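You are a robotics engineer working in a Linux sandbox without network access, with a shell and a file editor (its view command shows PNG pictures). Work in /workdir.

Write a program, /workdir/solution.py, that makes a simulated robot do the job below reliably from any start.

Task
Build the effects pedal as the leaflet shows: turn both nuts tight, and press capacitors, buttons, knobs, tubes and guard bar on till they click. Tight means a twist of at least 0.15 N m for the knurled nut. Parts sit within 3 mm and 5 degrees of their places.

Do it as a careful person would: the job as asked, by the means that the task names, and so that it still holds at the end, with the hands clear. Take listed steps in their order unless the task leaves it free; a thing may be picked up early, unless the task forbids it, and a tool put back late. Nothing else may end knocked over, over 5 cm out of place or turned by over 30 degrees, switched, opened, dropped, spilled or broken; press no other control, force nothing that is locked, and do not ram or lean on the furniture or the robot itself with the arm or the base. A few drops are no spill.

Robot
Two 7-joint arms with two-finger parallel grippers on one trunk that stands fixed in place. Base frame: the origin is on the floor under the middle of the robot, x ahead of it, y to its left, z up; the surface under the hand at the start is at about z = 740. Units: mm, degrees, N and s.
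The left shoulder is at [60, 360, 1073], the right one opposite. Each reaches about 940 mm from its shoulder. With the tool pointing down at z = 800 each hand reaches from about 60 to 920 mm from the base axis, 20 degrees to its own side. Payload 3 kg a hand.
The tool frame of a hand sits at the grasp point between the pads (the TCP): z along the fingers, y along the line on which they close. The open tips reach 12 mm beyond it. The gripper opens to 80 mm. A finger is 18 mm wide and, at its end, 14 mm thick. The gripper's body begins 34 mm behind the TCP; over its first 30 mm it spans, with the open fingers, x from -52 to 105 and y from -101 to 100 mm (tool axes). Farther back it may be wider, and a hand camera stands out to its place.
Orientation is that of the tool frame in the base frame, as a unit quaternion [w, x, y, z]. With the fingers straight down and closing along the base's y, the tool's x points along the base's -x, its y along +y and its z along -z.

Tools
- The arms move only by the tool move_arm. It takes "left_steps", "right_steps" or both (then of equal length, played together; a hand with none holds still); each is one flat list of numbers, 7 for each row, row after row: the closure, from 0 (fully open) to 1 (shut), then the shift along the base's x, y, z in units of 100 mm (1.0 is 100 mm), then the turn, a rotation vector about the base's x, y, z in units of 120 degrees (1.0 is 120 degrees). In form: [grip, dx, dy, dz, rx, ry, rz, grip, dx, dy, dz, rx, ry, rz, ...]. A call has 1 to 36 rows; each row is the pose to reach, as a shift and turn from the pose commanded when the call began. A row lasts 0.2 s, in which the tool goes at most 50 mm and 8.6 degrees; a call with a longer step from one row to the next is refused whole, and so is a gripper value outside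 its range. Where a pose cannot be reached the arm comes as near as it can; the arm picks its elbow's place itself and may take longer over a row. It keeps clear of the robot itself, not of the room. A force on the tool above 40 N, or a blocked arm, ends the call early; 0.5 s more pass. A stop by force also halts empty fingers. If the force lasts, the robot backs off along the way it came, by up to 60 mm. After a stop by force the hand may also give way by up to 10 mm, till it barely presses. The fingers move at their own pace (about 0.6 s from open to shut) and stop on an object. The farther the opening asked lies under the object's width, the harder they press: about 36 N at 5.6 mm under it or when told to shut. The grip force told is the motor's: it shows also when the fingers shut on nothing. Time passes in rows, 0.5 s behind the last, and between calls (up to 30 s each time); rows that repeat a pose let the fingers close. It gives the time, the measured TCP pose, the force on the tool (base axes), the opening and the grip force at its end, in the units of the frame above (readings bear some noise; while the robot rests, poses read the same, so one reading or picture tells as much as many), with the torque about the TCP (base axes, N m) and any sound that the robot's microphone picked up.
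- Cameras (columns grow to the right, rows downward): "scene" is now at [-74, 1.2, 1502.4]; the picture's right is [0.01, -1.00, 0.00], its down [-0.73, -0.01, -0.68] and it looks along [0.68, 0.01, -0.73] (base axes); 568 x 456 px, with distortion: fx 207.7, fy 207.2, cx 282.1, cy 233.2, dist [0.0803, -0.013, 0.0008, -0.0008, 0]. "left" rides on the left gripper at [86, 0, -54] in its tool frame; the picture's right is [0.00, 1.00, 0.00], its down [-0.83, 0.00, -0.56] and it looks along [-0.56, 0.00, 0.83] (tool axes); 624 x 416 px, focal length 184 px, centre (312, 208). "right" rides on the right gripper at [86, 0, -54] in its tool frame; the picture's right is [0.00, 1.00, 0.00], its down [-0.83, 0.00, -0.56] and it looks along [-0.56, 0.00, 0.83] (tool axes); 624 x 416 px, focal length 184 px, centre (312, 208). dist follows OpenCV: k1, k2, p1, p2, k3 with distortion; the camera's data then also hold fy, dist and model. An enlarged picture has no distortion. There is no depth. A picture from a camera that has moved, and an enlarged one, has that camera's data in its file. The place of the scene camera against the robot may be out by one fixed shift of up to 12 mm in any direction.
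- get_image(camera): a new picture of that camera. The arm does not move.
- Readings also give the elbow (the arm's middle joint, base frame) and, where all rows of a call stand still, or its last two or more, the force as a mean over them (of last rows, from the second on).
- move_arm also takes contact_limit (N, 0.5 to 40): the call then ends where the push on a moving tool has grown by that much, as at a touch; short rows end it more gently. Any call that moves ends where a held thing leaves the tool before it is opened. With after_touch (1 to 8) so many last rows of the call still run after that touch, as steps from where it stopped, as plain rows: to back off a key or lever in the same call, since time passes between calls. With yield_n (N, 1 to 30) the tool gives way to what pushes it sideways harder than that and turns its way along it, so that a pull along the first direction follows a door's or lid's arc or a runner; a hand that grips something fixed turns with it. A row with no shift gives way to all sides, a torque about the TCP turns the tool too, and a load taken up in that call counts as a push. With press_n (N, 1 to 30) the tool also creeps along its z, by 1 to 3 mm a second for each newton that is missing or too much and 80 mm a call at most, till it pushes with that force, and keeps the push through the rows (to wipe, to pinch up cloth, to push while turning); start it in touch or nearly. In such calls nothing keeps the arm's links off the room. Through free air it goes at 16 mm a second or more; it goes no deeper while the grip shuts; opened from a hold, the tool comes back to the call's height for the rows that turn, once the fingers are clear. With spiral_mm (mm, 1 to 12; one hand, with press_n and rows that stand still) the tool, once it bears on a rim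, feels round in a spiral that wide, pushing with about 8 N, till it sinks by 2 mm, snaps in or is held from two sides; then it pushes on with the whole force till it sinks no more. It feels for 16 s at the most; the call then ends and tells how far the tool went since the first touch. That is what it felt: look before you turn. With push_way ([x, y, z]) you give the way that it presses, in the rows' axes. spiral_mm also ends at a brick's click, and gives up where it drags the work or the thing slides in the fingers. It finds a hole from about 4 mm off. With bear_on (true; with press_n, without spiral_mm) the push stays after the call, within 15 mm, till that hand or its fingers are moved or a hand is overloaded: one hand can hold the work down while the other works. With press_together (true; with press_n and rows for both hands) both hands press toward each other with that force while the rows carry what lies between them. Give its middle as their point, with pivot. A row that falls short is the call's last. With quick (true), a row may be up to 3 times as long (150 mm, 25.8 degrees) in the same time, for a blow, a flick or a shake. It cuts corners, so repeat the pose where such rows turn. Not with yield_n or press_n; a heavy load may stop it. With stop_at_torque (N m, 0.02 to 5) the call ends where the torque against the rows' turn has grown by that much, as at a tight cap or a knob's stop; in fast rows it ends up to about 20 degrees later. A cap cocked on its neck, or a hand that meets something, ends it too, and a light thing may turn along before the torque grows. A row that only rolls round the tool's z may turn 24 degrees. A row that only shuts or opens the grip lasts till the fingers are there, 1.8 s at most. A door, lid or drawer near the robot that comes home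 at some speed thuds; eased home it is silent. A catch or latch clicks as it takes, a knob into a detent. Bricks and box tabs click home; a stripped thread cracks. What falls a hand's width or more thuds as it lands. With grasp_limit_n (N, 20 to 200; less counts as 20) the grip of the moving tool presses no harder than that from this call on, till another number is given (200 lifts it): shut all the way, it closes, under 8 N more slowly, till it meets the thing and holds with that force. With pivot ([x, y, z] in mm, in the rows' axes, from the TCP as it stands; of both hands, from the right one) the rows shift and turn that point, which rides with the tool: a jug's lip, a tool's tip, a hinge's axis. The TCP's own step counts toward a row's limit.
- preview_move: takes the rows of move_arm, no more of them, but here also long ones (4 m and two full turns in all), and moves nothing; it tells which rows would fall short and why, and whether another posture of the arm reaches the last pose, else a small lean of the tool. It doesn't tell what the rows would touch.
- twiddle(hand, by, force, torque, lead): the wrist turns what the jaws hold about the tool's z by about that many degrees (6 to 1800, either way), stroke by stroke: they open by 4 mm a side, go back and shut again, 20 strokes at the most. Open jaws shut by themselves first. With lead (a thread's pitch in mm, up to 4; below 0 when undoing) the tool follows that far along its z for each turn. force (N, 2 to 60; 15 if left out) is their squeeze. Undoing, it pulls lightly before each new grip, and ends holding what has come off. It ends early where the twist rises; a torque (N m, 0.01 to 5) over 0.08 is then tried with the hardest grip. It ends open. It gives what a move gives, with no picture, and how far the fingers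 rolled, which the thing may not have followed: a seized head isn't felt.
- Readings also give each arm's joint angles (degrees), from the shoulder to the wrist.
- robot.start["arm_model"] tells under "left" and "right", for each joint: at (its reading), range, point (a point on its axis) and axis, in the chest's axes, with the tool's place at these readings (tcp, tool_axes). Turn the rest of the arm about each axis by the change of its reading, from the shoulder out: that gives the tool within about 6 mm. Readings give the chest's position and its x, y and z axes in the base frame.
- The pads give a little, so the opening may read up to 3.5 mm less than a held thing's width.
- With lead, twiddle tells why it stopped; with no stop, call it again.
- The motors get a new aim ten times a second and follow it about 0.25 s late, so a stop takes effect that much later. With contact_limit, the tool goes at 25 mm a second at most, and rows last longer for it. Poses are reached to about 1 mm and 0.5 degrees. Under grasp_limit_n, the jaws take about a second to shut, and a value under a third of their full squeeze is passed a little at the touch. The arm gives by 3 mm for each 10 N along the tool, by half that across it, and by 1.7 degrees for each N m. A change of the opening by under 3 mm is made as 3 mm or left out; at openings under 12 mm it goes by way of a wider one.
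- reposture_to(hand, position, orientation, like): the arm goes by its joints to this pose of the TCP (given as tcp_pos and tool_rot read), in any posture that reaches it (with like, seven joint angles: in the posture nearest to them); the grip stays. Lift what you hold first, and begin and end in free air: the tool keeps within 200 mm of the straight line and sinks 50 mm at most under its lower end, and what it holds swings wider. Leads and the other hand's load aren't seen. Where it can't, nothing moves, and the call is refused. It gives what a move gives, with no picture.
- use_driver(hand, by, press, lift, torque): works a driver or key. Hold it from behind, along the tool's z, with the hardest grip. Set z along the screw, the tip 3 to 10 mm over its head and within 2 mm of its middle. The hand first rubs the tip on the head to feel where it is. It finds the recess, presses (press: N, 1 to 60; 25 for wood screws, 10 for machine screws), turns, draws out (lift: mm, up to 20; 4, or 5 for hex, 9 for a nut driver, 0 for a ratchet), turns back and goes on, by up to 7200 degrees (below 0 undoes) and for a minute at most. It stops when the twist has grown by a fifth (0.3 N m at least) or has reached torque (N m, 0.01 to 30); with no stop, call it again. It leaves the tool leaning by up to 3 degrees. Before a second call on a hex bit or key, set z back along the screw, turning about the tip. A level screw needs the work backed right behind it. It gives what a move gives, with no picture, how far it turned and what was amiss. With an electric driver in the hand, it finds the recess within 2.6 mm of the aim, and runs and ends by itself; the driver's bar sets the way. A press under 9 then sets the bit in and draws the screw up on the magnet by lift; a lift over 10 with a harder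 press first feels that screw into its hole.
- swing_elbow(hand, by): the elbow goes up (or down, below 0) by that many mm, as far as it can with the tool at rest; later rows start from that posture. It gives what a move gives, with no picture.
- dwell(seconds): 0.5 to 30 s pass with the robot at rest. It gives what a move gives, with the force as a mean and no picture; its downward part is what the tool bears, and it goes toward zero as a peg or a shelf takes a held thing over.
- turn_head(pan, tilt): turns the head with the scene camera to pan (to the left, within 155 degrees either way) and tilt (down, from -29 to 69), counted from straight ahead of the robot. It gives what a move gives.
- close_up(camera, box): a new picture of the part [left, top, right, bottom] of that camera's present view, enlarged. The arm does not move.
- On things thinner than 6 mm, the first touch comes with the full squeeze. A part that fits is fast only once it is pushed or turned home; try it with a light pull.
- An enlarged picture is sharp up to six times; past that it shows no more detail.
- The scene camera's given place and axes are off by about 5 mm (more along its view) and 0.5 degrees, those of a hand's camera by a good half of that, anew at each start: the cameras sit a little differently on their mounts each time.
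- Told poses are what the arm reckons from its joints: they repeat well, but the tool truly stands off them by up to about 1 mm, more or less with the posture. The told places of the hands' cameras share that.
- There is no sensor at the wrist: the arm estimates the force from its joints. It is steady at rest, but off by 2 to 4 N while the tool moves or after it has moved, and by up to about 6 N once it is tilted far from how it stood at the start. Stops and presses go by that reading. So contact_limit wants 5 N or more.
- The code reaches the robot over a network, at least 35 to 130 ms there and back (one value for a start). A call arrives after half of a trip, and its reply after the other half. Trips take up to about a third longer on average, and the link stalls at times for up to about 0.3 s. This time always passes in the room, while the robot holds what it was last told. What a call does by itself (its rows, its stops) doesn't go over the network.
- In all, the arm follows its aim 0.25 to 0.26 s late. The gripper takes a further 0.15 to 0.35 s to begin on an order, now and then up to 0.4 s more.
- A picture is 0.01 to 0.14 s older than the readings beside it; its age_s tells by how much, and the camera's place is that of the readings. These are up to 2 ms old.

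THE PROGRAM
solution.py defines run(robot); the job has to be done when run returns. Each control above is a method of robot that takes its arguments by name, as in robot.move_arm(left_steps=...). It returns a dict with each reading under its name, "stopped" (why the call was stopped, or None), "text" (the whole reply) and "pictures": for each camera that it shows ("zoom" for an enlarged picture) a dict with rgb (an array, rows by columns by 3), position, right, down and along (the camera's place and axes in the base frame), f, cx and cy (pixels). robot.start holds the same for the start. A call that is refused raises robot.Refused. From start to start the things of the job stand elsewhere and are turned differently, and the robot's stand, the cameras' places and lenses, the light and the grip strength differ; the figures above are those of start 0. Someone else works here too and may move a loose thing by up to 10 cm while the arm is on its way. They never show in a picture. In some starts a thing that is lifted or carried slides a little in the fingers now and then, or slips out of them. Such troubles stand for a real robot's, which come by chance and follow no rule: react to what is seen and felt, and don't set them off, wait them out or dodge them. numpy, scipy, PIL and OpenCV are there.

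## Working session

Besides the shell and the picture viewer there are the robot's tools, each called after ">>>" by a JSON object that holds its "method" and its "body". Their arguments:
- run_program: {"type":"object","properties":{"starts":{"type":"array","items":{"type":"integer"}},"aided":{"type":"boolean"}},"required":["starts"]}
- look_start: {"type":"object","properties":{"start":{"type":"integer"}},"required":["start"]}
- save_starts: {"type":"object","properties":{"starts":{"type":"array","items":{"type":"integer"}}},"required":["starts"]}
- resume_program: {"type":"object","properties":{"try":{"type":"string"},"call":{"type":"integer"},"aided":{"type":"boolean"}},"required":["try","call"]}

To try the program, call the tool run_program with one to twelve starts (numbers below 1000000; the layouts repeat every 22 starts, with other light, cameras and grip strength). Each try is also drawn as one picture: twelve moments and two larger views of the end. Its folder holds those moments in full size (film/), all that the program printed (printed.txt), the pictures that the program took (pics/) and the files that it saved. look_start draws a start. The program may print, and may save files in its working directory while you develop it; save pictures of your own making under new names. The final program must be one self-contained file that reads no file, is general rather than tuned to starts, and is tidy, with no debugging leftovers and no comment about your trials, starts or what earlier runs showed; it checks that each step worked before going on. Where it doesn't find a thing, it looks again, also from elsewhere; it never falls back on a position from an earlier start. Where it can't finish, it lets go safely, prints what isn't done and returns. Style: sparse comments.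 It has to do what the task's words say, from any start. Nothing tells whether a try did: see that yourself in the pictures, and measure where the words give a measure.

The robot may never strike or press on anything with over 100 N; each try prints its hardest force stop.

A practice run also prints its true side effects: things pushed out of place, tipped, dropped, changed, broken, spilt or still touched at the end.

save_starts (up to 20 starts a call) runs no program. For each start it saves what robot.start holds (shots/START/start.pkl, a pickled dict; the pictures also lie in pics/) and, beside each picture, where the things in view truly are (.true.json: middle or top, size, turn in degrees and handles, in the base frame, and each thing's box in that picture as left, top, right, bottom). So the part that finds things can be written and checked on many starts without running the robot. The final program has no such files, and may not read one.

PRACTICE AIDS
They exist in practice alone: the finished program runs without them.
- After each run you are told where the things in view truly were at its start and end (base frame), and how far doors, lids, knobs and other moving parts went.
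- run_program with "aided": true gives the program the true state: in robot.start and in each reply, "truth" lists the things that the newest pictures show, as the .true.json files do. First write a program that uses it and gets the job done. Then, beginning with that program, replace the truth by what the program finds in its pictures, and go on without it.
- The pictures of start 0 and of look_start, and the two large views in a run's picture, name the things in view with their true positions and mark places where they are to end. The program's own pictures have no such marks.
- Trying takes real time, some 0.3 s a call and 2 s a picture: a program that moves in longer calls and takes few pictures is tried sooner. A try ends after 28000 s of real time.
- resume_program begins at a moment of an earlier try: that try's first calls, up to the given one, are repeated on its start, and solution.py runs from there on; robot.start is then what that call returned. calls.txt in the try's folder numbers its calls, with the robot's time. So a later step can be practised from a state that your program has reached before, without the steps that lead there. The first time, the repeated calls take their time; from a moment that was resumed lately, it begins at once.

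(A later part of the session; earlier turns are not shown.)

```bash
cd /workdir; cat src/20_edges.py
```

```text
# ---------------------------------------------------------------- pictures and edge models

# How the colour inside an edge differs from that outside it; ANY takes every contrast.
ANY, LIGHT, DARK = vec(0, 0, 0), unit(vec(1, 1, 1)), unit(vec(-1, -1, -1))
RED, GREEN, BLUE = unit(vec(2, -1, -1)), unit(vec(-1, 1.6, -0.6)), unit(vec(-1, 0, 1))
YELLOW, TEAL = unit(vec(1, 1, -2)), unit(vec(-2, 1, 1))


class Picture:
    def __init__(self, data, mount, tool=None, blinds=()):
        self.rgb = np.asarray(data["rgb"], np.float32)
        self.height, self.width = self.rgb.shape[:2]
        self.f, self.centre = float(data["f"]), vec(data["cx"], data["cy"]) - 0.5
        axes = np.array([data["right"], data["down"], data["along"]], float).T
        self.told = Pose(data["position"], Rotation.from_matrix(axes).as_matrix())
        self.mount, self.tool, self.blinds = mount, tool, blinds
        self.soft = cv2.GaussianBlur(self.rgb, (0, 0), 0.8)

    @property
    def camera(self):
        return self.told @ self.mount.error

    def project(self, P, camera=None):
        v = (camera or self.camera).inv @ P
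        return self.centre + self.f * v[..., :2] / np.maximum(v[..., 2:], 1.0)

    def rays(self, uv):
        d = (np.asarray(uv, float) - self.centre) / self.f
        return np.concatenate([d, np.ones_like(d[..., :1])], -1) @ self.camera.R.T

    def on_level(self, uv, z):
        eye, d = self.camera.p, self.rays(uv)
        return eye + d * (z - eye[2]) / np.minimum(d[..., 2:], -1e-3)

    def shows(self, P, border=3):
        uv, eye = self.project(P), self.camera.p
        ok = (uv > border).all(-1) & (uv < vec(self.width, self.height) - 1 - border).all(-1)
        for pose, solids in self.blinds:
            ok &= ~hidden(pose.inv @ P, pose.inv @ eye, solids, -0.7)
        return ok

    def sample(self, uv, image=None):
        image = self.soft if image is None else image
        flat = np.asarray(uv, np.float32).reshape(-1, 2)
        grid = np.concatenate([flat, np.zeros((-len(flat) % 256 + 256, 2), np.float32)]).reshape(-1, 256, 2)
        out = cv2.remap(image, grid, None, cv2.INTER_LINEAR, borderMode=cv2.BORDER_REPLICATE)
        return out.reshape(-1, *image.shape[2:])[:len(flat)].reshape(uv.shape[:-1] + image.shape[2:])

    def colour(self, P):
        return self.sample(self.project(P))

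    def light(self, P):
        return np.log(self.colour(P).mean(-1) + 4)

    @cached_property
    def tints(self):
        """Red and blue against green, and brightness against the surroundings, as logarithms."""
        logs = np.log(self.soft + 4)
        grey = cv2.resize(self.soft.mean(2), None, fx=0.25, fy=0.25, interpolation=cv2.INTER_AREA)
        around = cv2.resize(cv2.medianBlur(grey.astype(np.uint8), 31), (self.width, self.height))
        return np.dstack([logs[..., 0] - logs[..., 1], logs[..., 2] - logs[..., 1],
                          np.log((self.soft.mean(2) + 4) / (around + np.float32(4)))])

    def tint(self, P):
        return self.sample(self.project(P), self.tints) - self.mount.cast

    def scale(self, p):
        """Pixels for each mm at p."""
        return self.f / max((self.camera.inv @ p)[2], 20.0)


class Mount:
    """How a camera truly sits against its told place, and the tint in which it shows the mat."""

    def __init__(self):
        self.error, self.cast = Pose(), np.zeros(3)


def edge(P, along, outward, tone):
    return np.stack(np.broadcast_arrays(P, along, outward, tone), 1)


def line(a, b, outward, tone, step=2.5):
    a, b = np.asarray(a, float), np.asarray(b, float)
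    n = max(2, int(norm(b - a) / step))
    return edge(a + np.outer((np.arange(n) + 0.5) / n, b - a), unit(b - a), outward, tone)


def rim(r, z, tone, at=(0, 0), n=24):
    t = (np.arange(n) + 0.5) * 2 * np.pi / n
    out = np.stack([np.cos(t), np.sin(t), 0 * t], 1)
    return edge(vec(*at, z) + r * out, np.cross(Z, out), out, tone)


def arc(r, z, eye, outward, tone):
    """The part of a rim that faces the eye."""
    e = rim(r, z, tone, n=32)
    e = e[e[:, 2] @ unit(eye * vec(1, 1, 0)) > 0.25]
    e[:, 2] = outward
    return e


def frame(x, y, z, tone, step=2.5, skip=1.0):
    sides = [line((v, y[0] + skip, z), (v, y[1] - skip, z), s * X, tone, step) for v, s in zip(x, (-1, 1))]
    sides += [line((x[0] + skip, v, z), (x[1] - skip, v, z), s * Y, tone, step) for v, s in zip(y, (-1, 1))]
    return np.concatenate(sides)


def limbs(post, eye, tone, step=1.5):
    """The two straight edges of a cylinder's silhouette."""
    d = eye[:2] - post.at
    if norm(d) < 1.2 * post.r:
        return np.zeros((0, 4, 3))
    half = np.degrees(np.arccos(post.r / norm(d)))
    sides = [heading(bearing(d) + s * half) for s in (-1, 1)]
    return np.concatenate([line(vec(*post.at, post.z[0]) + post.r * n, vec(*post.at, post.z[1]) + post.r * n,
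                                n, tone, step) for n in sides])


def post_outline(post, eye, tone, n=32):
    parts = [limbs(post, eye, tone)]
    for z, sign in zip(post.z, (-1, 1)):
        e = rim(post.r, z, tone, post.at, n)
        e = e[(((eye - e[:, 0]) * e[:, 2]).sum(1) > 0) != (sign * (eye[2] - z) > 0)]
        e[:, 2] += sign * Z
        parts.append(e)
    return np.concatenate(parts)


def box_outline(box, eye, tone, step=2.5, inner=None):
    parts, ends = [], (box.lo, box.hi)
    for k in range(3):
        i, j = (k + 1) % 3, (k + 2) % 3
        for si in (0, 1):
            for sj in (0, 1):
                a, b, out = box.lo.copy(), box.hi.copy(), np.zeros(3)
                a[i] = b[i] = ends[si][i]
                a[j] = b[j] = ends[sj][j]
                a[k], b[k], out[i], out[j] = a[k] + 1, b[k] - 1, 2 * si - 1, 2 * sj - 1
                facing = int(out[i] * (eye[i] - a[i]) > 0) + int(out[j] * (eye[j] - a[j]) > 0)
                if facing == 1 or (facing == 2 and inner is not None):
                    parts.append(line(a, b, out, tone if facing == 1 else inner, step))
    return np.concatenate(parts)


class Model:
    """A part: solids that take up room, and the edges that it shows to an eye."""

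    def __init__(self, solids, edges, glass=False):
        self.solids, self.edges = solids, edges
        self.opaque = [] if glass else solids


class Trace:
    """The visible edges of a model at a pose in one picture."""

    def __init__(self, picture, model, pose):
        eye = pose.inv @ picture.camera.p
        e = np.concatenate(model.edges(eye))
        e = e[~hidden(e[:, 0], eye, model.opaque, 0.35)]
        self.expected = len(e)
        e = e[picture.shows(pose @ e[:, 0])]
        self.picture, self.P, self.tone = picture, e[:, 0], e[:, 3]
        self.uv = picture.project(pose @ self.P)
        self.along = unit(picture.project(pose @ (self.P + 0.1 * e[:, 1])) - self.uv)
        normal = self.along[:, ::-1] * vec(1, -1)
        outward = picture.project(pose @ (self.P + 0.1 * e[:, 2])) - self.uv
        self.normal = normal * np.where((normal * outward).sum(1) < 0, -1, 1)[:, None]

    def contrast(self, reach):
        """The wanted contrast, and the plain one, at each pixel along each edge's normal."""
        s = np.arange(-reach - 3, reach + 4)
        uv = self.uv[:, None] + s[:, None] * self.normal[:, None]
        v = sum(self.picture.sample(uv + k * self.along[:, None]) for k in (-1.5, 0, 1.5)) / 3
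        step = v[:, 2:-4] - v[:, 4:-2]
        ratio = step / ((v[:, :-6] + v[:, 6:]) / 2 + 14)
        free = ~self.tone.any(1)
        wanted = np.where(free[:, None], np.linalg.norm(ratio, axis=2), (ratio * self.tone[:, None]).sum(2))
        return wanted, np.linalg.norm(step, axis=2)

    def match(self, reach, least=0.04):
        wanted, plain = self.contrast(reach + 2)
        s, rows = np.arange(-reach - 2, reach + 3), np.arange(len(wanted))
        merit = np.sqrt(np.maximum(wanted, 0)) * np.exp(-0.35 * (s / reach) ** 2)
        peak = (wanted[:, 2:-2] >= wanted[:, 1:-3]) & (wanted[:, 2:-2] >= wanted[:, 3:-1])
        k = 2 + np.argmax(merit[:, 2:-2] * peak, 1)
        self.weight = np.clip(wanted[rows, k] / least - 1, 0, 1) * peak[rows, k - 2]
        k = k + np.argmax([plain[rows, k + d] for d in (-1, 0, 1)], 0) - 1
        a, b, c = (plain[rows, k + d] for d in (-1, 0, 1))
        offset = s[k] + np.clip(0.5 * (a - c) / np.minimum(a - 2 * b + c, -1e-6), -0.7, 0.7)
        self.found = self.uv + offset[:, None] * self.normal
        return self

    def misses(self, pose, camera=None):
        return ((self.picture.project(pose @ self.P, camera) - self.found) * self.normal).sum(1)


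def solve(misses, weight, spread, start, width):
    """Robust least squares; spread is how far each unknown may stray from zero."""
    x = np.array(start, float)
    r = misses(x)
    J = np.stack([(misses(x + 0.01 * d) - r) / 0.01 for d in np.eye(len(x))], 1)
    step, prior = np.zeros(len(x)), 1 / np.asarray(spread, float) ** 2
    for k in range(8):
        w = weight / (1 + ((r + J @ step) / (width * max(1, 3 - k / 2))) ** 2) ** 2 / 4
        step = -np.linalg.solve(J.T @ (J * w[:, None]) + np.diag(prior), J.T @ (w * r) + prior * x)
    return x + step


class Fit:
    """A model's pose, drawn onto the edges in some pictures. Quality is the share of edges found."""

    def __init__(self, model, pose, pictures, spread, reaches=(3, 1.5, 0.8, 0.5), held=False):
        def placed(x, picture):
            return picture.tool @ pose.nudged(x) if held else pose.nudged(x)

        def misses(x):
            return np.concatenate([t.misses(placed(x, t.picture)) for t in traces])

        x, self.quality, self.seen = np.zeros(6), 0.0, 0.0
        for reach in reaches:
            traces = [Trace(p, model, placed(x, p)) for p in pictures]
            expected = max(t.expected for t in traces)
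            traces = [t for t in traces if len(t.P) > 3]
            if not traces:
                break
            pixels = [max(2, round(reach * t.picture.scale(placed(x, t.picture).p))) for t in traces]
            weight = np.concatenate([t.match(n).weight for t, n in zip(traces, pixels)])
            x = solve(misses, weight, spread, x, max(1.0, np.mean(pixels) / 3))
            slack = np.concatenate([[max(1.5, 0.3 * n / reach)] * len(t.P) for t, n in zip(traces, pixels)])
            self.quality = float(np.mean(weight / (1 + (misses(x) / slack) ** 4)))
            self.seen = len(weight) / expected
        self.pose = pose.nudged(x)


def level_shifts(radius, step):
    steps = step * np.arange(-int(radius / step), int(radius / step) + 1)
    shifts = grid(steps, steps, [0])
    return shifts[np.linalg.norm(shifts, axis=1) <= radius + 0.1]


def sweep(model, poses, pictures, shifts, step):
    """The poses, each under the shift at which its edges show most clearly; the clearest first."""
    found = []
    for pose in poses:
        total, count, least = np.zeros(len(shifts)), 0, 1
        for picture in pictures:
            trace = Trace(picture, model, pose)
            stride = 1 + trace.expected // 120
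            keep = slice(None, None, stride)
            P, tone = pose @ trace.P[keep], trace.tone[keep]
            count, least = count + len(P), max(least, 0.6 * trace.expected / stride)
            if len(P):
                uv = picture.project(P + shifts[:, None])
                across = max(1.2, 0.7 * step * picture.scale(pose.p)) * trace.normal[keep]
                inside, outside = picture.sample(uv - across), picture.sample(uv + across)
                ratio = (inside - outside) / ((inside + outside) / 2 + 14)
                wanted = np.where(tone.any(1), (ratio * tone).sum(2), 0.7 * np.linalg.norm(ratio, axis=2))
                total += np.tanh(np.maximum(wanted, -0.03) / 0.25).sum(1)
        found.append((total.max() / max(count, least), pose.shifted(shifts[total.argmax()])))
    return [pose for _, pose in sorted(found, key=lambda f: -f[0])]
```

```bash
cd /workdir; cat src/30_arms.py
```

```text
# ---------------------------------------------------------------- the arms

DOWN = np.diag([-1.0, 1.0, -1.0])
TIP, PAD, FINGER = 12.1, 8.75, 14.1
EYE = vec(85.7, 0, -53.8)
EYE_AXES = vec([0, 1, 0], [-0.828, 0, -0.561], [-0.561, 0, 0.828]).T


class Trouble(Exception):
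    """Something went otherwise than planned."""


def downward(yaw):
    return turn(Z, yaw) @ DOWN


def hand_solids(width):
    steps = ((0, FINGER, -6.4, TIP), (8, 20, -15, -6.4), (9, 26, -34, -15))
    fingers = [Box((-PAD, PAD), (s * (width / 2 + a), s * (width / 2 + b)), (lo, hi))
               for s in (-1, 1) for a, b, lo, hi in steps]
    return fingers + [Box((-12, 12), (-101, 101), (-50, -34)), Box((-20, 20), (-101, 101), (-110, -50))]


def wrist_solids():
    return [Box((-52, 0), (-18, 18), (-90, -42)), Box((70, 106), (-13, 13), (-88, -44)), Post(48, (-135, -110)),
            Post(88, (-260, -135))]


@cache
def finger_points(width):
    levels = ((TIP, 4.5, 0, FINGER), (10.8, 7.4, 0, FINGER), (7.5, PAD, 0, FINGER), (3, PAD, 0, FINGER),
              (-2, PAD, 0, FINGER), (-7, PAD, 0, 15), (-14, 10, 12, 20), (-22, 11, 10, 26), (-29, 11, 10, 26))
    return vec(*[(u * x, s * (width / 2 + y), z) for z, x, a, b in levels for s in (-1, 1)
                 for u in (-1, -0.35, 0.35, 1) for y in np.linspace(a, b, 4)])


def body_points():
    P = [(u * x, y, z) for x, z, end in ((11, -34, 88), (14, -46, 100), (18, -66, 101), (23, -100, 101))
         for u in (-1, 0, 1) for y in np.linspace(-end, end, 21)]
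    P += [(x, y, z) for x, z in ((-28, -42), (-40, -42), (-52, -42), (-52, -58), (-52, -74), (-52, -90))
          for y in (-18, -6, 6, 18)]
    P += [(x, y, z) for x, z in ((88, -44), (79, -51), (70, -58), (97, -58), (106, -72), (60, -72), (40, -80))
          for y in (-13, 0, 13)]
    P += [r * heading(a) + z * Z for r, z in ((48, -110), (88, -135), (60, -200)) for a in range(0, 360, 15)]
    return vec(*P)


BODY = body_points()


class Arm:
    def __init__(self, rig, name):
        self.rig, self.robot, self.name = rig, rig.robot, name
        self.side = 1 if name == "left" else -1
        start = self.robot.start
        chest = Pose(start["chest position"], np.array(start["chest axes"]).T)
        self.shoulder = chest @ start["arm_model"][name]["point"][0]
        self.lens = start["pictures"][name]
        self.mount, self.opening, self.parked = Mount(), 80.0, False
        self.load = self.grasp = self.in_hand = None
        self.failures = []

    def reading(self, key):
        return self.rig.state[f"{self.name}_{key}"]

    @property
    def pose(self):
        w, x, y, z = self.reading("tool_rot")
        return Pose(self.reading("tcp_pos"), Rotation.from_quat([x, y, z, w]).as_matrix())

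    @property
    def width(self):
        return float(self.reading("width"))

    @property
    def force(self):
        return np.array(self.reading("contact_force"), float)

    def azimuth(self, p):
        return bearing(p - self.shoulder)

    def wrist(self, pose):
        """The tool's lean, its yaw, and how far that yaw is from the middle of the last joint's range."""
        lean = swing(-Z, pose.axis)
        middle = self.azimuth(pose.p - 207 * pose.axis) - 45 * self.side
        off = wrap(bearing(-(lean.T @ pose.R)[:, 0]) - middle)
        return rotvec(lean), middle + off, off

    def slack(self, pose):
        """How much further the arm could stretch, in mm."""
        d = pose.p - 207 * pose.axis - self.shoulder
        along = d @ pose.axis
        return 719 - np.hypot(along, norm(d - along * pose.axis) - 88)

    def strain(self, pose):
        """How awkward the pose is for the arm; infinite if it is out of reach."""
        if pose.axis[2] > -0.5 or not 4 < (slack := self.slack(pose)) < 500:
            return np.inf
        twist, across = abs(self.wrist(pose)[2]), -self.side * pose.p[1]
        if twist > 150 or across > 320:
            return np.inf
        return float(3 * ramp(slack, 35, 0) + 3 * ramp(slack, 450, 500) + twist / 150 + 3 * ramp(twist, 120, 150)
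                     + 6 * ramp(across, 60, 320) + 3 * (1 + pose.axis[2]))

    def shuns(self, pose):
        """Whether the arm has failed at much the same pose."""
        return any(norm(gap[:3]) < 15 and norm(gap[3:]) < 14 for gap in map(pose.gap, self.failures))

    def between(self, a, b, shares):
        (lean0, yaw0, _), (lean1, yaw1, _) = self.wrist(a), self.wrist(b)
        return [Pose(a.p + s * (b.p - a.p), spin(lean0 + s * (lean1 - lean0)) @ downward(yaw0 + s * (yaw1 - yaw0)))
                for s in shares]

    def leg(self, a, b, step):
        (lean0, yaw0, _), (lean1, yaw1, _) = self.wrist(a), self.wrist(b)
        n = max(norm(b.p - a.p) / step, (norm(lean1 - lean0) + 1.1 * abs(yaw1 - yaw0)) / 8)
        pace = np.ones(int(np.ceil(n + 1e-6)))
        if n > 2 and step > 10:
            pace = np.r_[0.5, pace[1:], 0.5]
        return self.between(a, b, np.cumsum(pace) / pace.sum())

    def rows(self, poses):
        start = self.pose
        return [float(v) for pose in poses for v in (1 - self.opening / 80, *(start.gap(pose) / np.repeat([100, 120], 3)))]

    def play(self, poses, **options):
        self.parked = False
        reply = self.rig.call("move_arm", **{self.name + "_steps": self.rows(poses)}, **options)
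        if self.load and self.width < self.grasp.width / 2:
            raise Trouble(f"the {self.load.kind.name} slipped out of the {self.name} hand")
        return reply

    def path(self, goals, step):
        stops = [self.pose, *goals]
        return [pose for a, b in zip(stops, goals) for pose in self.leg(a, b, step)]

    def move(self, *goals, step=45, **options):
        """Goes through the goals; tells whether it got to the last one unstopped."""
        path = self.path(goals, step)
        while path:
            n = 1
            while n < min(35, len(path)) and norm(self.pose.gap(path[n])[3:]) < 160:
                n += 1
            rows, path = path[:n], path[n:]
            reply = self.play(rows + rows[-1:], **options)
            miss = self.pose.gap(rows[-1])
            if reply["stopped"] or norm(miss[:3]) > 4 or norm(miss[3:]) > 1.5:
                return False
        return True

    def settle(self, goal):
        """Goes to a nearby goal, and works off what the joints' friction leaves of the way."""
        self.move(goal, step=20)
        for _ in range(2):
            miss = self.pose.gap(goal)
            if norm(miss[:2]) > 0.3 or norm(miss[3:]) > 0.3:
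                self.play([goal] * 2)

    def grip(self, opening):
        self.opening = float(np.clip(opening, 0, 80))
        self.play([self.pose] * 3)
        return self.width

    def look(self, points, margin=0.0):
        """An enlarged picture that takes in the points."""
        height, width = self.lens["rgb"].shape[:2]
        v = (self.pose @ Pose(EYE, EYE_AXES) @ self.mount.error).inv @ np.reshape(points, (-1, 3))
        depth = np.maximum(v[:, 2:], 30)
        uv = vec(self.lens["cx"], self.lens["cy"]) + self.lens["f"] * v[:, :2] / depth
        pad = self.lens["f"] * margin / depth * np.linalg.norm(v, axis=1, keepdims=True) / depth
        lo, hi, full = (uv - pad).min(0), (uv + pad).max(0), vec(width, height)
        size = full * np.clip(((hi - lo) / full).max(), 1 / 6, 1)
        corner = np.clip((lo + hi - size) / 2, 0, full - size)
        reply = self.rig.call("close_up", camera=self.name, box=[int(round(v)) for v in (*corner, *(corner + size))])
        return self.picture(reply["pictures"]["zoom"])

    def picture(self, data):
        blinds = [(arm.pose, hand_solids(arm.width)) for arm in self.rig.arms]
        picture = Picture(data, self.mount, self.pose, blinds)
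        picture.arm = self
        note_picture(picture)  #DEV
        return picture


class Rig:
    def __init__(self, robot):
        self.robot, self.state, self.heard = robot, dict(robot.start), ""
        self.arms = self.left, self.right = Arm(self, "left"), Arm(self, "right")

    def other(self, arm):
        return self.right if arm is self.left else self.left

    def call(self, tool, **arguments):
        reply = getattr(self.robot, tool)(**arguments)
        self.state.update(reply)
        self.heard += reply["text"]
        note_call(tool, arguments, reply)  #DEV
        return reply
```

```bash
cd /workdir; cat src/35_parts.py
```

```text
# ---------------------------------------------------------------- the parts
# Pedal frame: x from the switches toward the tubes, z up from the underside of the base.

SIDES = (-1, 1)
SWITCHES = [(-36, 52 * s) for s in SIDES]


def like(tint, red, blue, width):
    return np.exp(-((tint[..., 0] - red) ** 2 + (tint[..., 1] - blue) ** 2) / width ** 2)


def wooden(tint):
    return like(tint, 0.32, -0.45, 0.2)


class Kind(Model):
    """A sort of part. The cue rates tints for it and is high at its spots, over a patch of the given radius.
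    Rests are the attitudes in which it can lie, each with the height of its origin."""

    def __init__(self, name, solids, edges, cue, spots, patch, size, rests, glass=False):
        super().__init__(solids, edges, glass)
        self.name, self.cue, self.spots, self.patch = name, cue, vec(*spots), patch
        self.size, self.rests, self.big = size, rests, size > 50
        self.points, self.round = np.concatenate([solid.points for solid in solids]), False

    def distance(self, P):
        return np.min([solid.distance(P) for solid in self.solids], 0)


def yawed(height, step, span=360, R=np.eye(3)):
    return [(turn(Z, yaw) @ R, height) for yaw in np.arange(0, span, step)]


def round_kind(name, r, half, edges, cue, spots, patch, solids=None):
    rests = [(np.eye(3), half)] + yawed(r, 12, 360 if solids else 180, turn(Y, 90))
    kind = Kind(name, solids or [Post(r, (-half, half))], edges, cue, spots, patch, np.hypot(r, half), rests, bool(solids))
    kind.round, kind.radius, kind.half = True, r, half
    return kind


def plain_kind(name, r, half, bevel, tone, cue):
    post = Post(r - 0.1, (bevel - half, half - bevel))
    spots = [0.8 * r * heading(a) + s * half * Z for a in range(0, 360, 60) for s in (-0.7, 0, 0.5)]
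    kind = round_kind(name, r, half, lambda eye: [post_outline(post, eye, tone)], cue, spots, r - 1.5)
    kind.opaque = []
    return kind


def base_kind():
    slabs = [Box((-62, 62), (-80, 80), (0, 5)), Box((-59, 59), (-77, 77), (0, 12))]
    bodies = [Box((x - 9.8, x + 9.8), (y - 9.7, y + 9.7), (12, 45)) for x, y in SWITCHES]
    stems = [Post(r, z, at) for at in SWITCHES for r, z in ((6, (45, 59)), (4, (59, 68)))]
    bracket = [Box((-52.5, -15.5), (20.7 * s, 23.5 * s), (12, 18.5)) for s in SIDES]
    bracket += [Box((-34 + 15.7 * t, -34 + 18.5 * t), (10.1 * s, 23.5 * s), (12, 18.5)) for s in SIDES for t in SIDES]
    standoffs = [Post(4, (12, 17), (x, 62.5 * s)) for x in (4, 48) for s in SIDES]
    pins = [Post(2, (17, 26), (4, 62.5 * s)) for s in SIDES]

    def edges(eye):
        return ([frame((-62, 62), (-80, 80), 4.8, LIGHT, 4)] + [box_outline(b, eye, BLUE) for b in bodies]
                + [box_outline(b, eye, DARK) for b in bracket] + [limbs(p, eye, ANY) for p in stems]
                + [post_outline(p, eye, YELLOW, 12) for p in standoffs])

    return Kind("base", slabs + bodies + stems + bracket + standoffs + pins, edges,
                lambda t: np.maximum(like(t, 0.12, -0.09, 0.12), ramp(t[..., 2], 0.2, 0.4)),
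                grid((-8, 8), (-30, 0, 30), [12]), 65, 120, yawed(0, 5))


def board_kind():
    plate = Box((-28, 28), (-68, 68), (0, 2))
    sockets = [Post(11, (2, 22), (14, 24 * s)) for s in SIDES]
    pots, bushes, shafts = ([Post(r, z, (-19, y)) for y in (-44, 0, 44)]
                            for r, z in ((8, (2, 14)), (4.4, (14, 31)), (3, (31, 42.5))))
    rings = [Post(9.6, (2, 7), (14, 53 * s)) for s in SIDES]

    def edges(eye):
        return ([box_outline(plate, eye, GREEN)] + [post_outline(p, eye, ANY) for p in sockets + pots]
                + [post_outline(p, eye, ANY, 12) for p in shafts] + [limbs(p, eye, YELLOW) for p in bushes]
                + [rim(7.1, 22, DARK, p.at) for p in sockets] + [post_outline(p, eye, -GREEN) for p in rings]
                + [rim(2.7, 2, -GREEN, (-22, 62.5 * s), 12) for s in SIDES])

    return Kind("circuit board", [plate] + sockets + pots + bushes + shafts + rings, edges,
                lambda t: ramp(-t[..., 1], 0.1, 0.22) * ramp(-t[..., 0], -0.08, 0.04),
                grid([-3], (-60, -22, 0, 22, 60), [2]), 55, 80, yawed(4, 6))


def cover_kind():
    shell = Box((-62, 62), (-80, 80), (0, 41.5))
    bushes = [Post(7, (41.5, 46.5), (40, 58 * s)) for s in SIDES]
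    holes = [rim(6.8, 41.5, -RED, at) for at in SWITCHES] + [rim(5.4, 41.5, -RED, (7, y), 16) for y in (-44, 0, 44)]
    holes += [rim(12.4, 41.5, -RED, (40, 24 * s), 36) for s in SIDES]
    holes += [rim(r, 46.5, tone, p.at, n) for p in bushes for r, tone, n in ((7, -RED, 20), (3.5, DARK, 12))]
    return Kind("cover", [shell] + bushes, lambda eye: [box_outline(shell, eye, RED, 4)] + holes,
                lambda t: ramp(t[..., 0], 0.55, 0.8), grid((-20, 20), (-70, -20, 20, 70), [41.5]), 70, 110, yawed(0, 5))


def stand_kind():
    posts = [Post(10.75, (0, 10.5), (0, 58 * s)) for s in SIDES]
    spots = [vec(*p.at, 10.5) + 8 * heading(a) for p in posts for a in range(0, 360, 60)]
    return Kind("stand", posts, lambda eye: [post_outline(p, eye, YELLOW) for p in posts], wooden, spots, 9, 70,
                yawed(0, 4, 180))


def bar_kind():
    rods = [Placed(Post(4, (-52, 52)), Pose(59 * Z, turn(X, 90)))]
    rods += [Placed(Post(4, (0, 61)), Pose(58 * s * Y)) for s in SIDES]
    return Kind("guard bar", rods, lambda eye: [rod_limbs(rod, eye) for rod in rods], None, [(0, 0, 59)], 4, 90, [])


def rod_limbs(rod, eye):
    e = limbs(rod.solid, rod.pose.inv @ eye, ANY)
    return np.concatenate([(rod.pose @ e[:, 0])[:, None], e[:, 1:] @ rod.pose.R.T], 1)


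def leaflet_kind():
    up = turn(Y, 28) @ Z
    edges = [line(-211 * Y, 211 * Y, -up, -YELLOW, 8)]
    edges += [line(211 * s * Y, 211 * s * Y + 250 * up, s * Y, LIGHT, 8) for s in SIDES]
    board = Placed(Box((-2, 60), (-213, 213), (-3, 320)), Pose(R=turn(Y, 28)))
    return Kind("leaflet", [board], lambda eye: edges, None, [], 0, 400, yawed(0, 4, 49, turn(Z, -24)), True)


def transformer_kind():
    core, tape = Box((-14.75, 14.75), (-19.8, 19.8), (-11.7, 11.6)), Box((-15.1, 15.1), (-20, 20), (-12.1, 12.1))
    corners = vec((-15.1, -12.1), (15.1, -12.1), (15.1, 12.1), (-15.1, 12.1))
    band = [line((a[0], 8.76 * s, a[1]), (b[0], 8.76 * s, b[1]), s * Y, YELLOW, 2)
            for a, b in zip(corners, np.roll(corners, 1, 0)) for s in SIDES]

    def edges(eye):
        dark, yellow = box_outline(core, eye, DARK, 2), box_outline(tape, eye, YELLOW, 2)
        return [dark[abs(dark[:, 0, 1]) > 9.5], yellow[abs(yellow[:, 0, 1]) < 8]] + band

    kind = Kind("transformer", [Box((-15, 15), (-20, 20), (-12, 12))], edges, lambda t: ramp(-t[..., 1], 0.6, 0.9),
                grid((-8, 0, 8), (-4, 4), (-6, 6)), 9, 28, yawed(12, 9, 180) + yawed(15, 9, 180, turn(Y, 90)))
    kind.opaque = [core]
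    return kind


def nut_kind():
    def edges(eye):
        face = 5 if eye[2] > 0 else -5
        side = post_outline(Post(11.6, (-5, 5)), eye, ANY, 16)
        return [rim(11.6, face, ANY, n=32), rim(6.86, face, ANY), side[side[:, 0, 2] != face]]

    def cue(t):
        return np.maximum(like(t, 0.12, -0.09, 0.1), ramp(t[..., 2], 0.2, 0.4) * like(t, 0.12, -0.09, 0.2))

    kind = round_kind("nut", 12, 5, edges, cue, [9.3 * heading(a) + 5 * Z for a in range(0, 360, 45)], 11)
    kind.opaque = []
    return kind


def tube_kind():
    def edges(eye):
        discs = [arc(8.85, 12.8 * end + 0.6 * s, eye, s * Z, LIGHT) for end in SIDES for s in SIDES]
        return discs + [limbs(Post(10.6, (-15, 17)), eye, ANY, 2.5), limbs(Post(6.9, (-9, 10)), eye, DARK, 2.5),
                        limbs(Post(6.4, (-23, -19.6)), eye, DARK, 1), arc(6.4, -22.4, eye, -Z, DARK),
                        arc(10.3, 17.8, eye, -Z, ANY), arc(8, 25.4, eye, Z, ANY)]

    solids = [Post(6.5, (-27, -17)), Post(10.3, (-17, 19)), Post(7, (19, 31))]
    return round_kind("tube", 10.3, 27, edges, lambda t: ramp(-t[..., 2], 0, 0.25) * like(t, 0.12, -0.1, 0.25),
                      grid([0], [0], (-7, -2, 3, 8)), 9, solids)


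def pad_model(width):
    edges = []
    for s in SIDES:
        def y(v):
            return s * (width / 2 + v)

        edges += [line((PAD, y(9.32), -5), (PAD, y(9.32), 6), s * Y, DARK, 0.7),
                  line((-7, y(8.55), -6.4), (6, y(8.55), -6.4), s * Y, DARK, 0.8),
                  line((7.1, y(1), 9.85), (7.1, y(8), 9.85), Z, DARK, 0.7),
                  line((-PAD, y(1), -6.45), (-PAD, y(7), -6.45), -X, DARK, 0.7)]
    return Model([], lambda eye: edges)


BASE, BOARD, COVER, STAND, BAR = base_kind(), board_kind(), cover_kind(), stand_kind(), bar_kind()
LEAFLET, TRANSFORMER, NUT, TUBE = leaflet_kind(), transformer_kind(), nut_kind(), tube_kind()
CAPACITOR = plain_kind("capacitor", 7, 10, 0.1, BLUE, lambda t: ramp(t[..., 1] - t[..., 0], 0.2, 0.45))
BUTTON = plain_kind("button", 11.5, 7.5, 0.25, DARK, lambda t: ramp(-t[..., 2], 0.2, 0.45) * like(t, 0.12, -0.1, 0.3))
CREAM_KNOB = plain_kind("cream knob", 9.5, 8.5, 0.5, ANY, lambda t: like(t, 0.17, -0.26, 0.13) * ramp(t[..., 2], -0.4, 0))
YELLOW_KNOB = plain_kind("yellow knob", 9.5, 8.5, 0.5, YELLOW, lambda t: ramp(-t[..., 1], 0.6, 0.9))
TEAL_KNOB = plain_kind("teal knob", 9.5, 8.5, 0.5, TEAL, lambda t: ramp(-t[..., 0], 0.1, 0.3) * like(t, t[..., 0], -0.1, 0.3))
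```

```bash
cd /workdir; cat src/40_sight.py
```

```text
# ---------------------------------------------------------------- finding things

TRAY = 9
CELL = 1.5


class Thing:
    def __init__(self, kind, pose, score=1.0):
        self.kind, self.pose, self.score = kind, pose, score
        self.fixed = self.inspected = False

    @property
    def pose(self):
        return self._pose

    @pose.setter
    def pose(self, pose):
        self._pose, self.points = pose, pose @ self.kind.points
        self.bounds = self.points.min(0), self.points.max(0)

    def distance(self, P):
        return self.kind.distance(self.pose.inv @ P)

    def overlaps(self, other):
        return (norm(self.pose.p - other.pose.p) < self.kind.size + other.kind.size and
                min(other.distance(np.vstack([self.points, self.pose.p])).min(), self.distance(other.points).min()) < -3)


class Bench:
    """The mat on its tray, the table around it, and what is known to be on them."""

    def __init__(self, middle):
        self.level, self.middle, self.things, self.mistakes = middle[2], middle, [], []
        self.mat, self.half = Pose(middle), vec(400, 500)
        xs, ys = np.arange(-250, 235, CELL), np.arange(-460, 460, CELL)
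        self.cells = middle + grid(xs, ys, [0]).reshape(len(xs), len(ys), 3)
        self.bare = np.zeros(self.cells.shape[:2], bool)

    def of(self, kind):
        return [thing for thing in self.things if thing.kind is kind]

    def inside(self, P):
        """How far within the tray's border."""
        return (self.half - abs((self.mat.inv @ P)[..., :2])).min(-1)

    def floor(self, P, overhang=0):
        return self.level - TRAY * (self.inside(P) < -overhang)

    def over_floor(self, P):
        above = P[:, 2] - self.level
        return np.minimum(above + TRAY, np.maximum(above, -self.inside(P)))

    def clearance(self, P, ignore=(), limit=20):
        """The distance of each point from the nearest thing, up to the limit."""
        gap, lo, hi = np.full(len(P), float(limit)), P.min(0) - limit, P.max(0) + limit
        for thing in self.things:
            low, high = thing.bounds
            if thing not in ignore and (low < hi).all() and (high > lo).all():
                near = ((P > low - limit) & (P < high + limit)).all(1)
                if near.any():
                    gap[near] = np.minimum(gap[near], thing.distance(P[near]))
        return gap

    def rectangle(self, mask):
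        """The pose and half sizes of the smallest rectangle around the cells."""
        centre, size, degrees = cv2.minAreaRect((self.cells[mask] - self.middle)[:, :2].astype(np.float32))
        return Pose(self.middle + vec(*centre, 0), turn(Z, degrees)), vec(*size) / 2


class View:
    """Pictures from one camera position, laid out on the bench's cells at a height."""

    def __init__(self, pictures, bench, height=10):
        self.pictures, self.bench, self.eye = pictures, bench, pictures[0].camera.p
        self.P = P = bench.cells + height * Z
        self.tints, self.source = np.zeros(P.shape, np.float32), np.full(P.shape[:2], -1)
        best = np.zeros(P.shape[:2])
        for k, picture in enumerate(pictures):
            uv = picture.project(P)
            merit = np.minimum(np.minimum(uv, vec(picture.width, picture.height) - uv).min(-1), 60) * picture.f
            take = merit > best
            take[take] = picture.shows(P[take])
            self.tints[take], self.source[take], best[take] = picture.tint(P[take]), k, merit[take]
        self.free = (self.source >= 0).astype(np.uint8)

    def slid(self, P, z):
        """The points, moved along their lines of sight to a level."""
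        return self.eye + (P - self.eye) * (z - self.eye[2]) / np.minimum(P[..., 2:] - self.eye[2], -40)

    def blank(self, thing):
        for solid in thing.kind.solids:
            cells = (self.slid(thing.pose @ solid.points, self.P[0, 0, 2]) - self.P[0, 0]) / CELL
            hull = cv2.convexHull(np.round(cells[:, 1::-1]).astype(np.int32))
            cv2.fillConvexPoly(self.free, hull, 0)
            cv2.polylines(self.free, [hull], True, 0, 3)

    def peaks(self, cue, radius, count):
        """The cells around which a patch of the cue stands out most."""
        cue = (cue * self.free).astype(np.float32)
        narrow, wide = (cv2.GaussianBlur(cue, (0, 0), k * radius / CELL) for k in (0.7, 1.6))
        response, found = (narrow - 0.8 * wide) * (self.source >= 0), []
        while len(found) < count and response.max() > 0.035:
            found.append(np.unravel_index(response.argmax(), response.shape))
            cv2.circle(response, (int(found[-1][1]), int(found[-1][0])), int(1.8 * radius / CELL), 0, -1)
        return found

    def sightings(self, kind, count, cue=None):
        cue = kind.cue(self.tints) if cue is None else cue
        found = []
        for cell in self.peaks(cue, kind.patch, count):
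            height = 30 if kind is COVER else 20 if kind is TRANSFORMER else 10
            point = self.slid(self.P[cell], self.bench.floor(self.P[cell]) + height)
            around = point + 0.6 * kind.size * grid((-1, 0, 1), (-1, 0, 1), [0])
            shown = [p for p in self.pictures if p.shows(around).any()] if kind.big else []
            radius = 30 if kind.patch > 30 else 16 if kind is TUBE else 10
            found.append(locate(kind, point, shown or [self.pictures[self.source[cell]]], self.bench, radius))
        return found


def agreement(kind, pose, pictures):
    """How much more the part's place than its surroundings has the part's colour."""
    inside, outside = [], []
    for picture in pictures:
        spots = pose @ kind.spots
        halo = pose.p + (kind.size + 5) * rim(1, 0, ANY)[:, 0] @ swing(Z, picture.camera.p - pose.p).T
        spots, halo = spots[picture.shows(spots)], halo[picture.shows(halo)]
        for P, rates in ((spots, inside), (halo, outside)):
            tints = picture.tint(P)
            if len(halo) > 4:
                tints[:, 2] = picture.light(P) - np.median(picture.light(halo))
            rates += list(kind.cue(tints))
    return np.mean(inside or [0]) - (0 if kind.big else np.mean(outside or [0]))


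def rated(kind, fit, pictures):
    colour = 0.3 + 0.7 * ramp(agreement(kind, fit.pose, pictures), 0.05, 0.7 if kind is STAND else 0.5)
    return Thing(kind, fit.pose, float(colour * ramp(fit.seen, 0.15, 0.55) * fit.quality / (0.8 if kind is TUBE else 1)))


def locate(kind, point, pictures, bench, radius):
    """The thing that best explains the pictures, lying at rest within the radius of the point."""
    step = 5 if kind.patch > 30 else 2
    poses = [Pose((*point[:2], bench.floor(point) + height), R) for R, height in kind.rests]
    if kind is STAND:
        poses = [pose.shifted(58 * s * pose.R[:, 1]) for pose in poses for s in SIDES]
    poses = sweep(kind, poses, pictures, level_shifts(radius, step), step)
    upright = [pose for pose in poses[3:] if kind.round and pose.axis[2] > 0.9]
    spread = (6, 6, 4, 5, 5, 5) if kind is BOARD else (6, 6, 1, 1, 1, 5) if kind.big else (4, 4, 1.5, 8, 8, 8)
    reaches = (6, 4, 3, 2, 1.2) if step > 2 else (2.5, 1.5, 1)
    return max((rated(kind, Fit(kind, pose, pictures, spread, reaches), pictures) for pose in poses[:3] + upright),
               key=lambda thing: thing.score)


def flipped(pose):
    return pose @ Pose(R=turn(X, 180))


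def at_rest(kind, pose, bench):
    """The nearest pose in which the part lies flat."""
    ups = [(s * R[2], height) for R, height in kind.rests for s in SIDES]
    if kind.round:
        ups = [(np.sign(pose.axis[2]) * Z, kind.half), (unit(pose.R[2] * vec(1, 1, 0)), kind.radius)]
    up, height = max(ups, key=lambda rest: pose.R[2] @ rest[0])
    return Pose((*pose.p[:2], bench.floor(pose.p, 4) + height), swing(pose.R @ up, Z) @ pose.R)


def refine(thing, pictures, bench, radius=8):
    """The thing as close pictures show it: flat on the bench, unless a tilt explains them clearly better."""
    kind = thing.kind

    def fitted(pose, spread, reaches=(2.5, 1.5, 0.9, 0.6)):
        pose = Fit(kind, pose, pictures, spread, reaches).pose
        if kind is TUBE and sum(tube_marks(pose, picture) for picture in pictures) < 0:
            pose = flipped(pose)
        return rated(kind, Fit(kind, pose, pictures, spread, (0.8, 0.6)), pictures)

    def best(things):
        return max(things, key=lambda t: t.score)

    free, resting = (5, 5, 5, 15, 15, 15), (4, 4, 0.4, 1, 1, 8)
    starts = sweep(kind, [thing.pose], pictures, level_shifts(radius, 2), 2)
    if not kind.big:
        starts.append(locate(kind, thing.pose.p, pictures, bench, radius).pose)
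    loose = best([fitted(pose, free) for pose in starts])
    if kind is BOARD:
        return loose
    flat = best([fitted(at_rest(kind, pose, bench), resting) for pose in starts + [loose.pose]])
    others = [t for t in bench.things if t.kind is not kind or norm(t.pose.p - thing.pose.p) > 5]
    propped = abs(bench.inside(flat.pose.p)) < kind.size or any(t.distance(flat.points).min() < 1 for t in others)
    if not kind.big and (propped or flat.score < 0.6):
        tilts = [loose.pose.nudged(np.r_[0, 0, 0, 22 * heading(a)]) for a in range(0, 360, 60)]
        loose = best([loose] + [fitted(pose, free, (3, 2, 1.3, 0.9)) for pose in tilts])
    tilted = norm(loose.pose.gap(at_rest(kind, loose.pose, bench))[3:]) > 6
    return loose if loose.score > flat.score + (0.04 if propped and tilted else 0.2) else flat


def tube_marks(pose, picture):
    """Above zero if the pose has the tube's shiny cap at its top, and the striped pins at its foot."""
    out = unit((pose.inv @ picture.camera.p) * vec(1, 1, 0))

    def band(r, z):
        P = pose @ vec(*[r * turn(Z, a) @ out + (z + dz) * Z for a in range(-45, 46, 3) for dz in (-0.7, 0, 0.7)])
        return picture.light(P).reshape(-1, 3).mean(1) if picture.shows(P).mean() > 0.7 else np.zeros(31)

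    foot, top = band(6.4, -21), band(6.4, 21)
    stripes = [abs(light[4:] - light[:-4]).mean() for light in (band(6, -16.6), band(6, 16.6))]
    return (top.mean() - foot.mean()) * (top.any() and foot.any()) + stripes[0] - stripes[1]


def top_marks(thing, picture):
    """Above zero if the end that the picture shows says that the part's z points to its top."""
    kind, pose = thing.kind, thing.pose
    end = np.sign((picture.camera.p - pose.p) @ pose.axis)
    middle, ring = (pose @ np.concatenate([rim(r, end * kind.half, ANY)[:, 0] for r in radii])
                    for radii in ((0.8, 1.6, 2.4), (kind.radius - 3.5, kind.radius - 2)))
    facing = end * unit(picture.camera.p - middle[0]) @ pose.axis
    if picture.shows(middle).mean() < 0.9:
        return 0.0
    if kind is CAPACITOR:
        foot = kind.cue(picture.tint(middle)).mean()
    else:
        foot = ramp(np.median(picture.light(ring)) - np.percentile(picture.light(middle), 30), 0.06, 0.26)
    return float(end * ramp(facing, 0.15, 0.45) * (1 - 2 * foot))


def patches(mask, least):
    """The connected patches of a mask that cover at least so many square mm."""
    n, labels, stats, _ = cv2.connectedComponentsWithStats(mask.astype(np.uint8))
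    return [labels == k for k in range(1, n) if stats[k, cv2.CC_STAT_AREA] * CELL ** 2 >= least]


def find_mat(bench, views):
    plain = np.any([(like(view.tints, 0, 0, 0.11) > 0.4) & (view.free > 0) for view in views], 0)
    pieces = patches(cv2.morphologyEx(plain.astype(np.uint8), cv2.MORPH_OPEN, np.ones((5, 5))), 8000)
    if pieces:
        bench.mat, half = bench.rectangle(np.any(pieces, 0))
        bench.half, bench.bare = half + 3.5, np.any(pieces, 0)
    return bool(pieces)


def find_leaflet(bench, pictures):
    poses = [Pose(bench.middle + vec(220, 0, -TRAY), R) for R, _ in LEAFLET.rests]
    pose = sweep(LEAFLET, poses, pictures, grid(np.arange(-72, 73, 8), np.arange(-200, 201, 10), [0]), 8)[0]
    fit = Fit(LEAFLET, pose, pictures, (20, 20, 0.5, 0.1, 0.1, 5), (14, 10, 7, 5))
    return Thing(LEAFLET, fit.pose if fit.quality > 0.4 else Pose(bench.middle + vec(180, 0, -TRAY)), fit.quality)


def find_holders(bench, views):
    """The wooden rails and rings on the mat, as blocks to keep clear of."""
    wood = np.any([(wooden(view.tints) > 0.4) & (view.free > 0) for view in views], 0) & (bench.inside(bench.cells) > 14)
    holders = []
    for patch in patches(cv2.morphologyEx(wood.astype(np.uint8), cv2.MORPH_OPEN, np.ones((2, 2))), 90):
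        pose, (a, b) = bench.rectangle(patch)
        solid = Post(max(a, b), (0, 12)) if min(a, b) > 0.8 * max(a, b) else Box((-a, a), (-b, b), (0, 9))
        holders.append(Thing(Kind("holder", [solid], None, None, [], 0, np.hypot(a, b) + 6, []), pose))
    return holders


def take_stock(bench, views, wanted):
    """Adds the things that the views show to the bench, up to the wanted number of each kind."""
    def admit(found):
        for thing in sorted(found, key=lambda t: -t.score):
            mistaken = any(kind is thing.kind and norm(p - thing.pose.p) < 8 for kind, p in bench.mistakes)
            if (thing.score > 0.4 and len(bench.of(thing.kind)) < wanted[thing.kind] and not mistaken
                    and not any(thing.overlaps(t) for t in bench.things if t.kind.cue)):
                for new in [thing] + [Thing(BAR, thing.pose.shifted(3 * Z))] * (thing.kind is STAND):
                    bench.things.append(new)
                    for view in views:
                        view.blank(new)

    def seek(kind):
        lacking = wanted[kind] - len(bench.of(kind))
        count = 0 if not lacking else 2 if kind.patch > 30 else lacking + 3
        return [thing for view in views for thing in view.sightings(
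            kind, count, wooden(view.tints) * (bench.inside(view.P) > 14) if kind is STAND else None)]

    for view in views:
        for thing in bench.things:
            view.blank(thing)
    for kind in wanted:
        if kind.size > 25 and not kind.round:
            admit(seek(kind))
    admit([thing for kind in wanted if kind.round and kind not in (NUT, CREAM_KNOB) for thing in seek(kind)])
    admit([thing for kind in wanted if kind in (NUT, CREAM_KNOB) for thing in seek(kind)])
```

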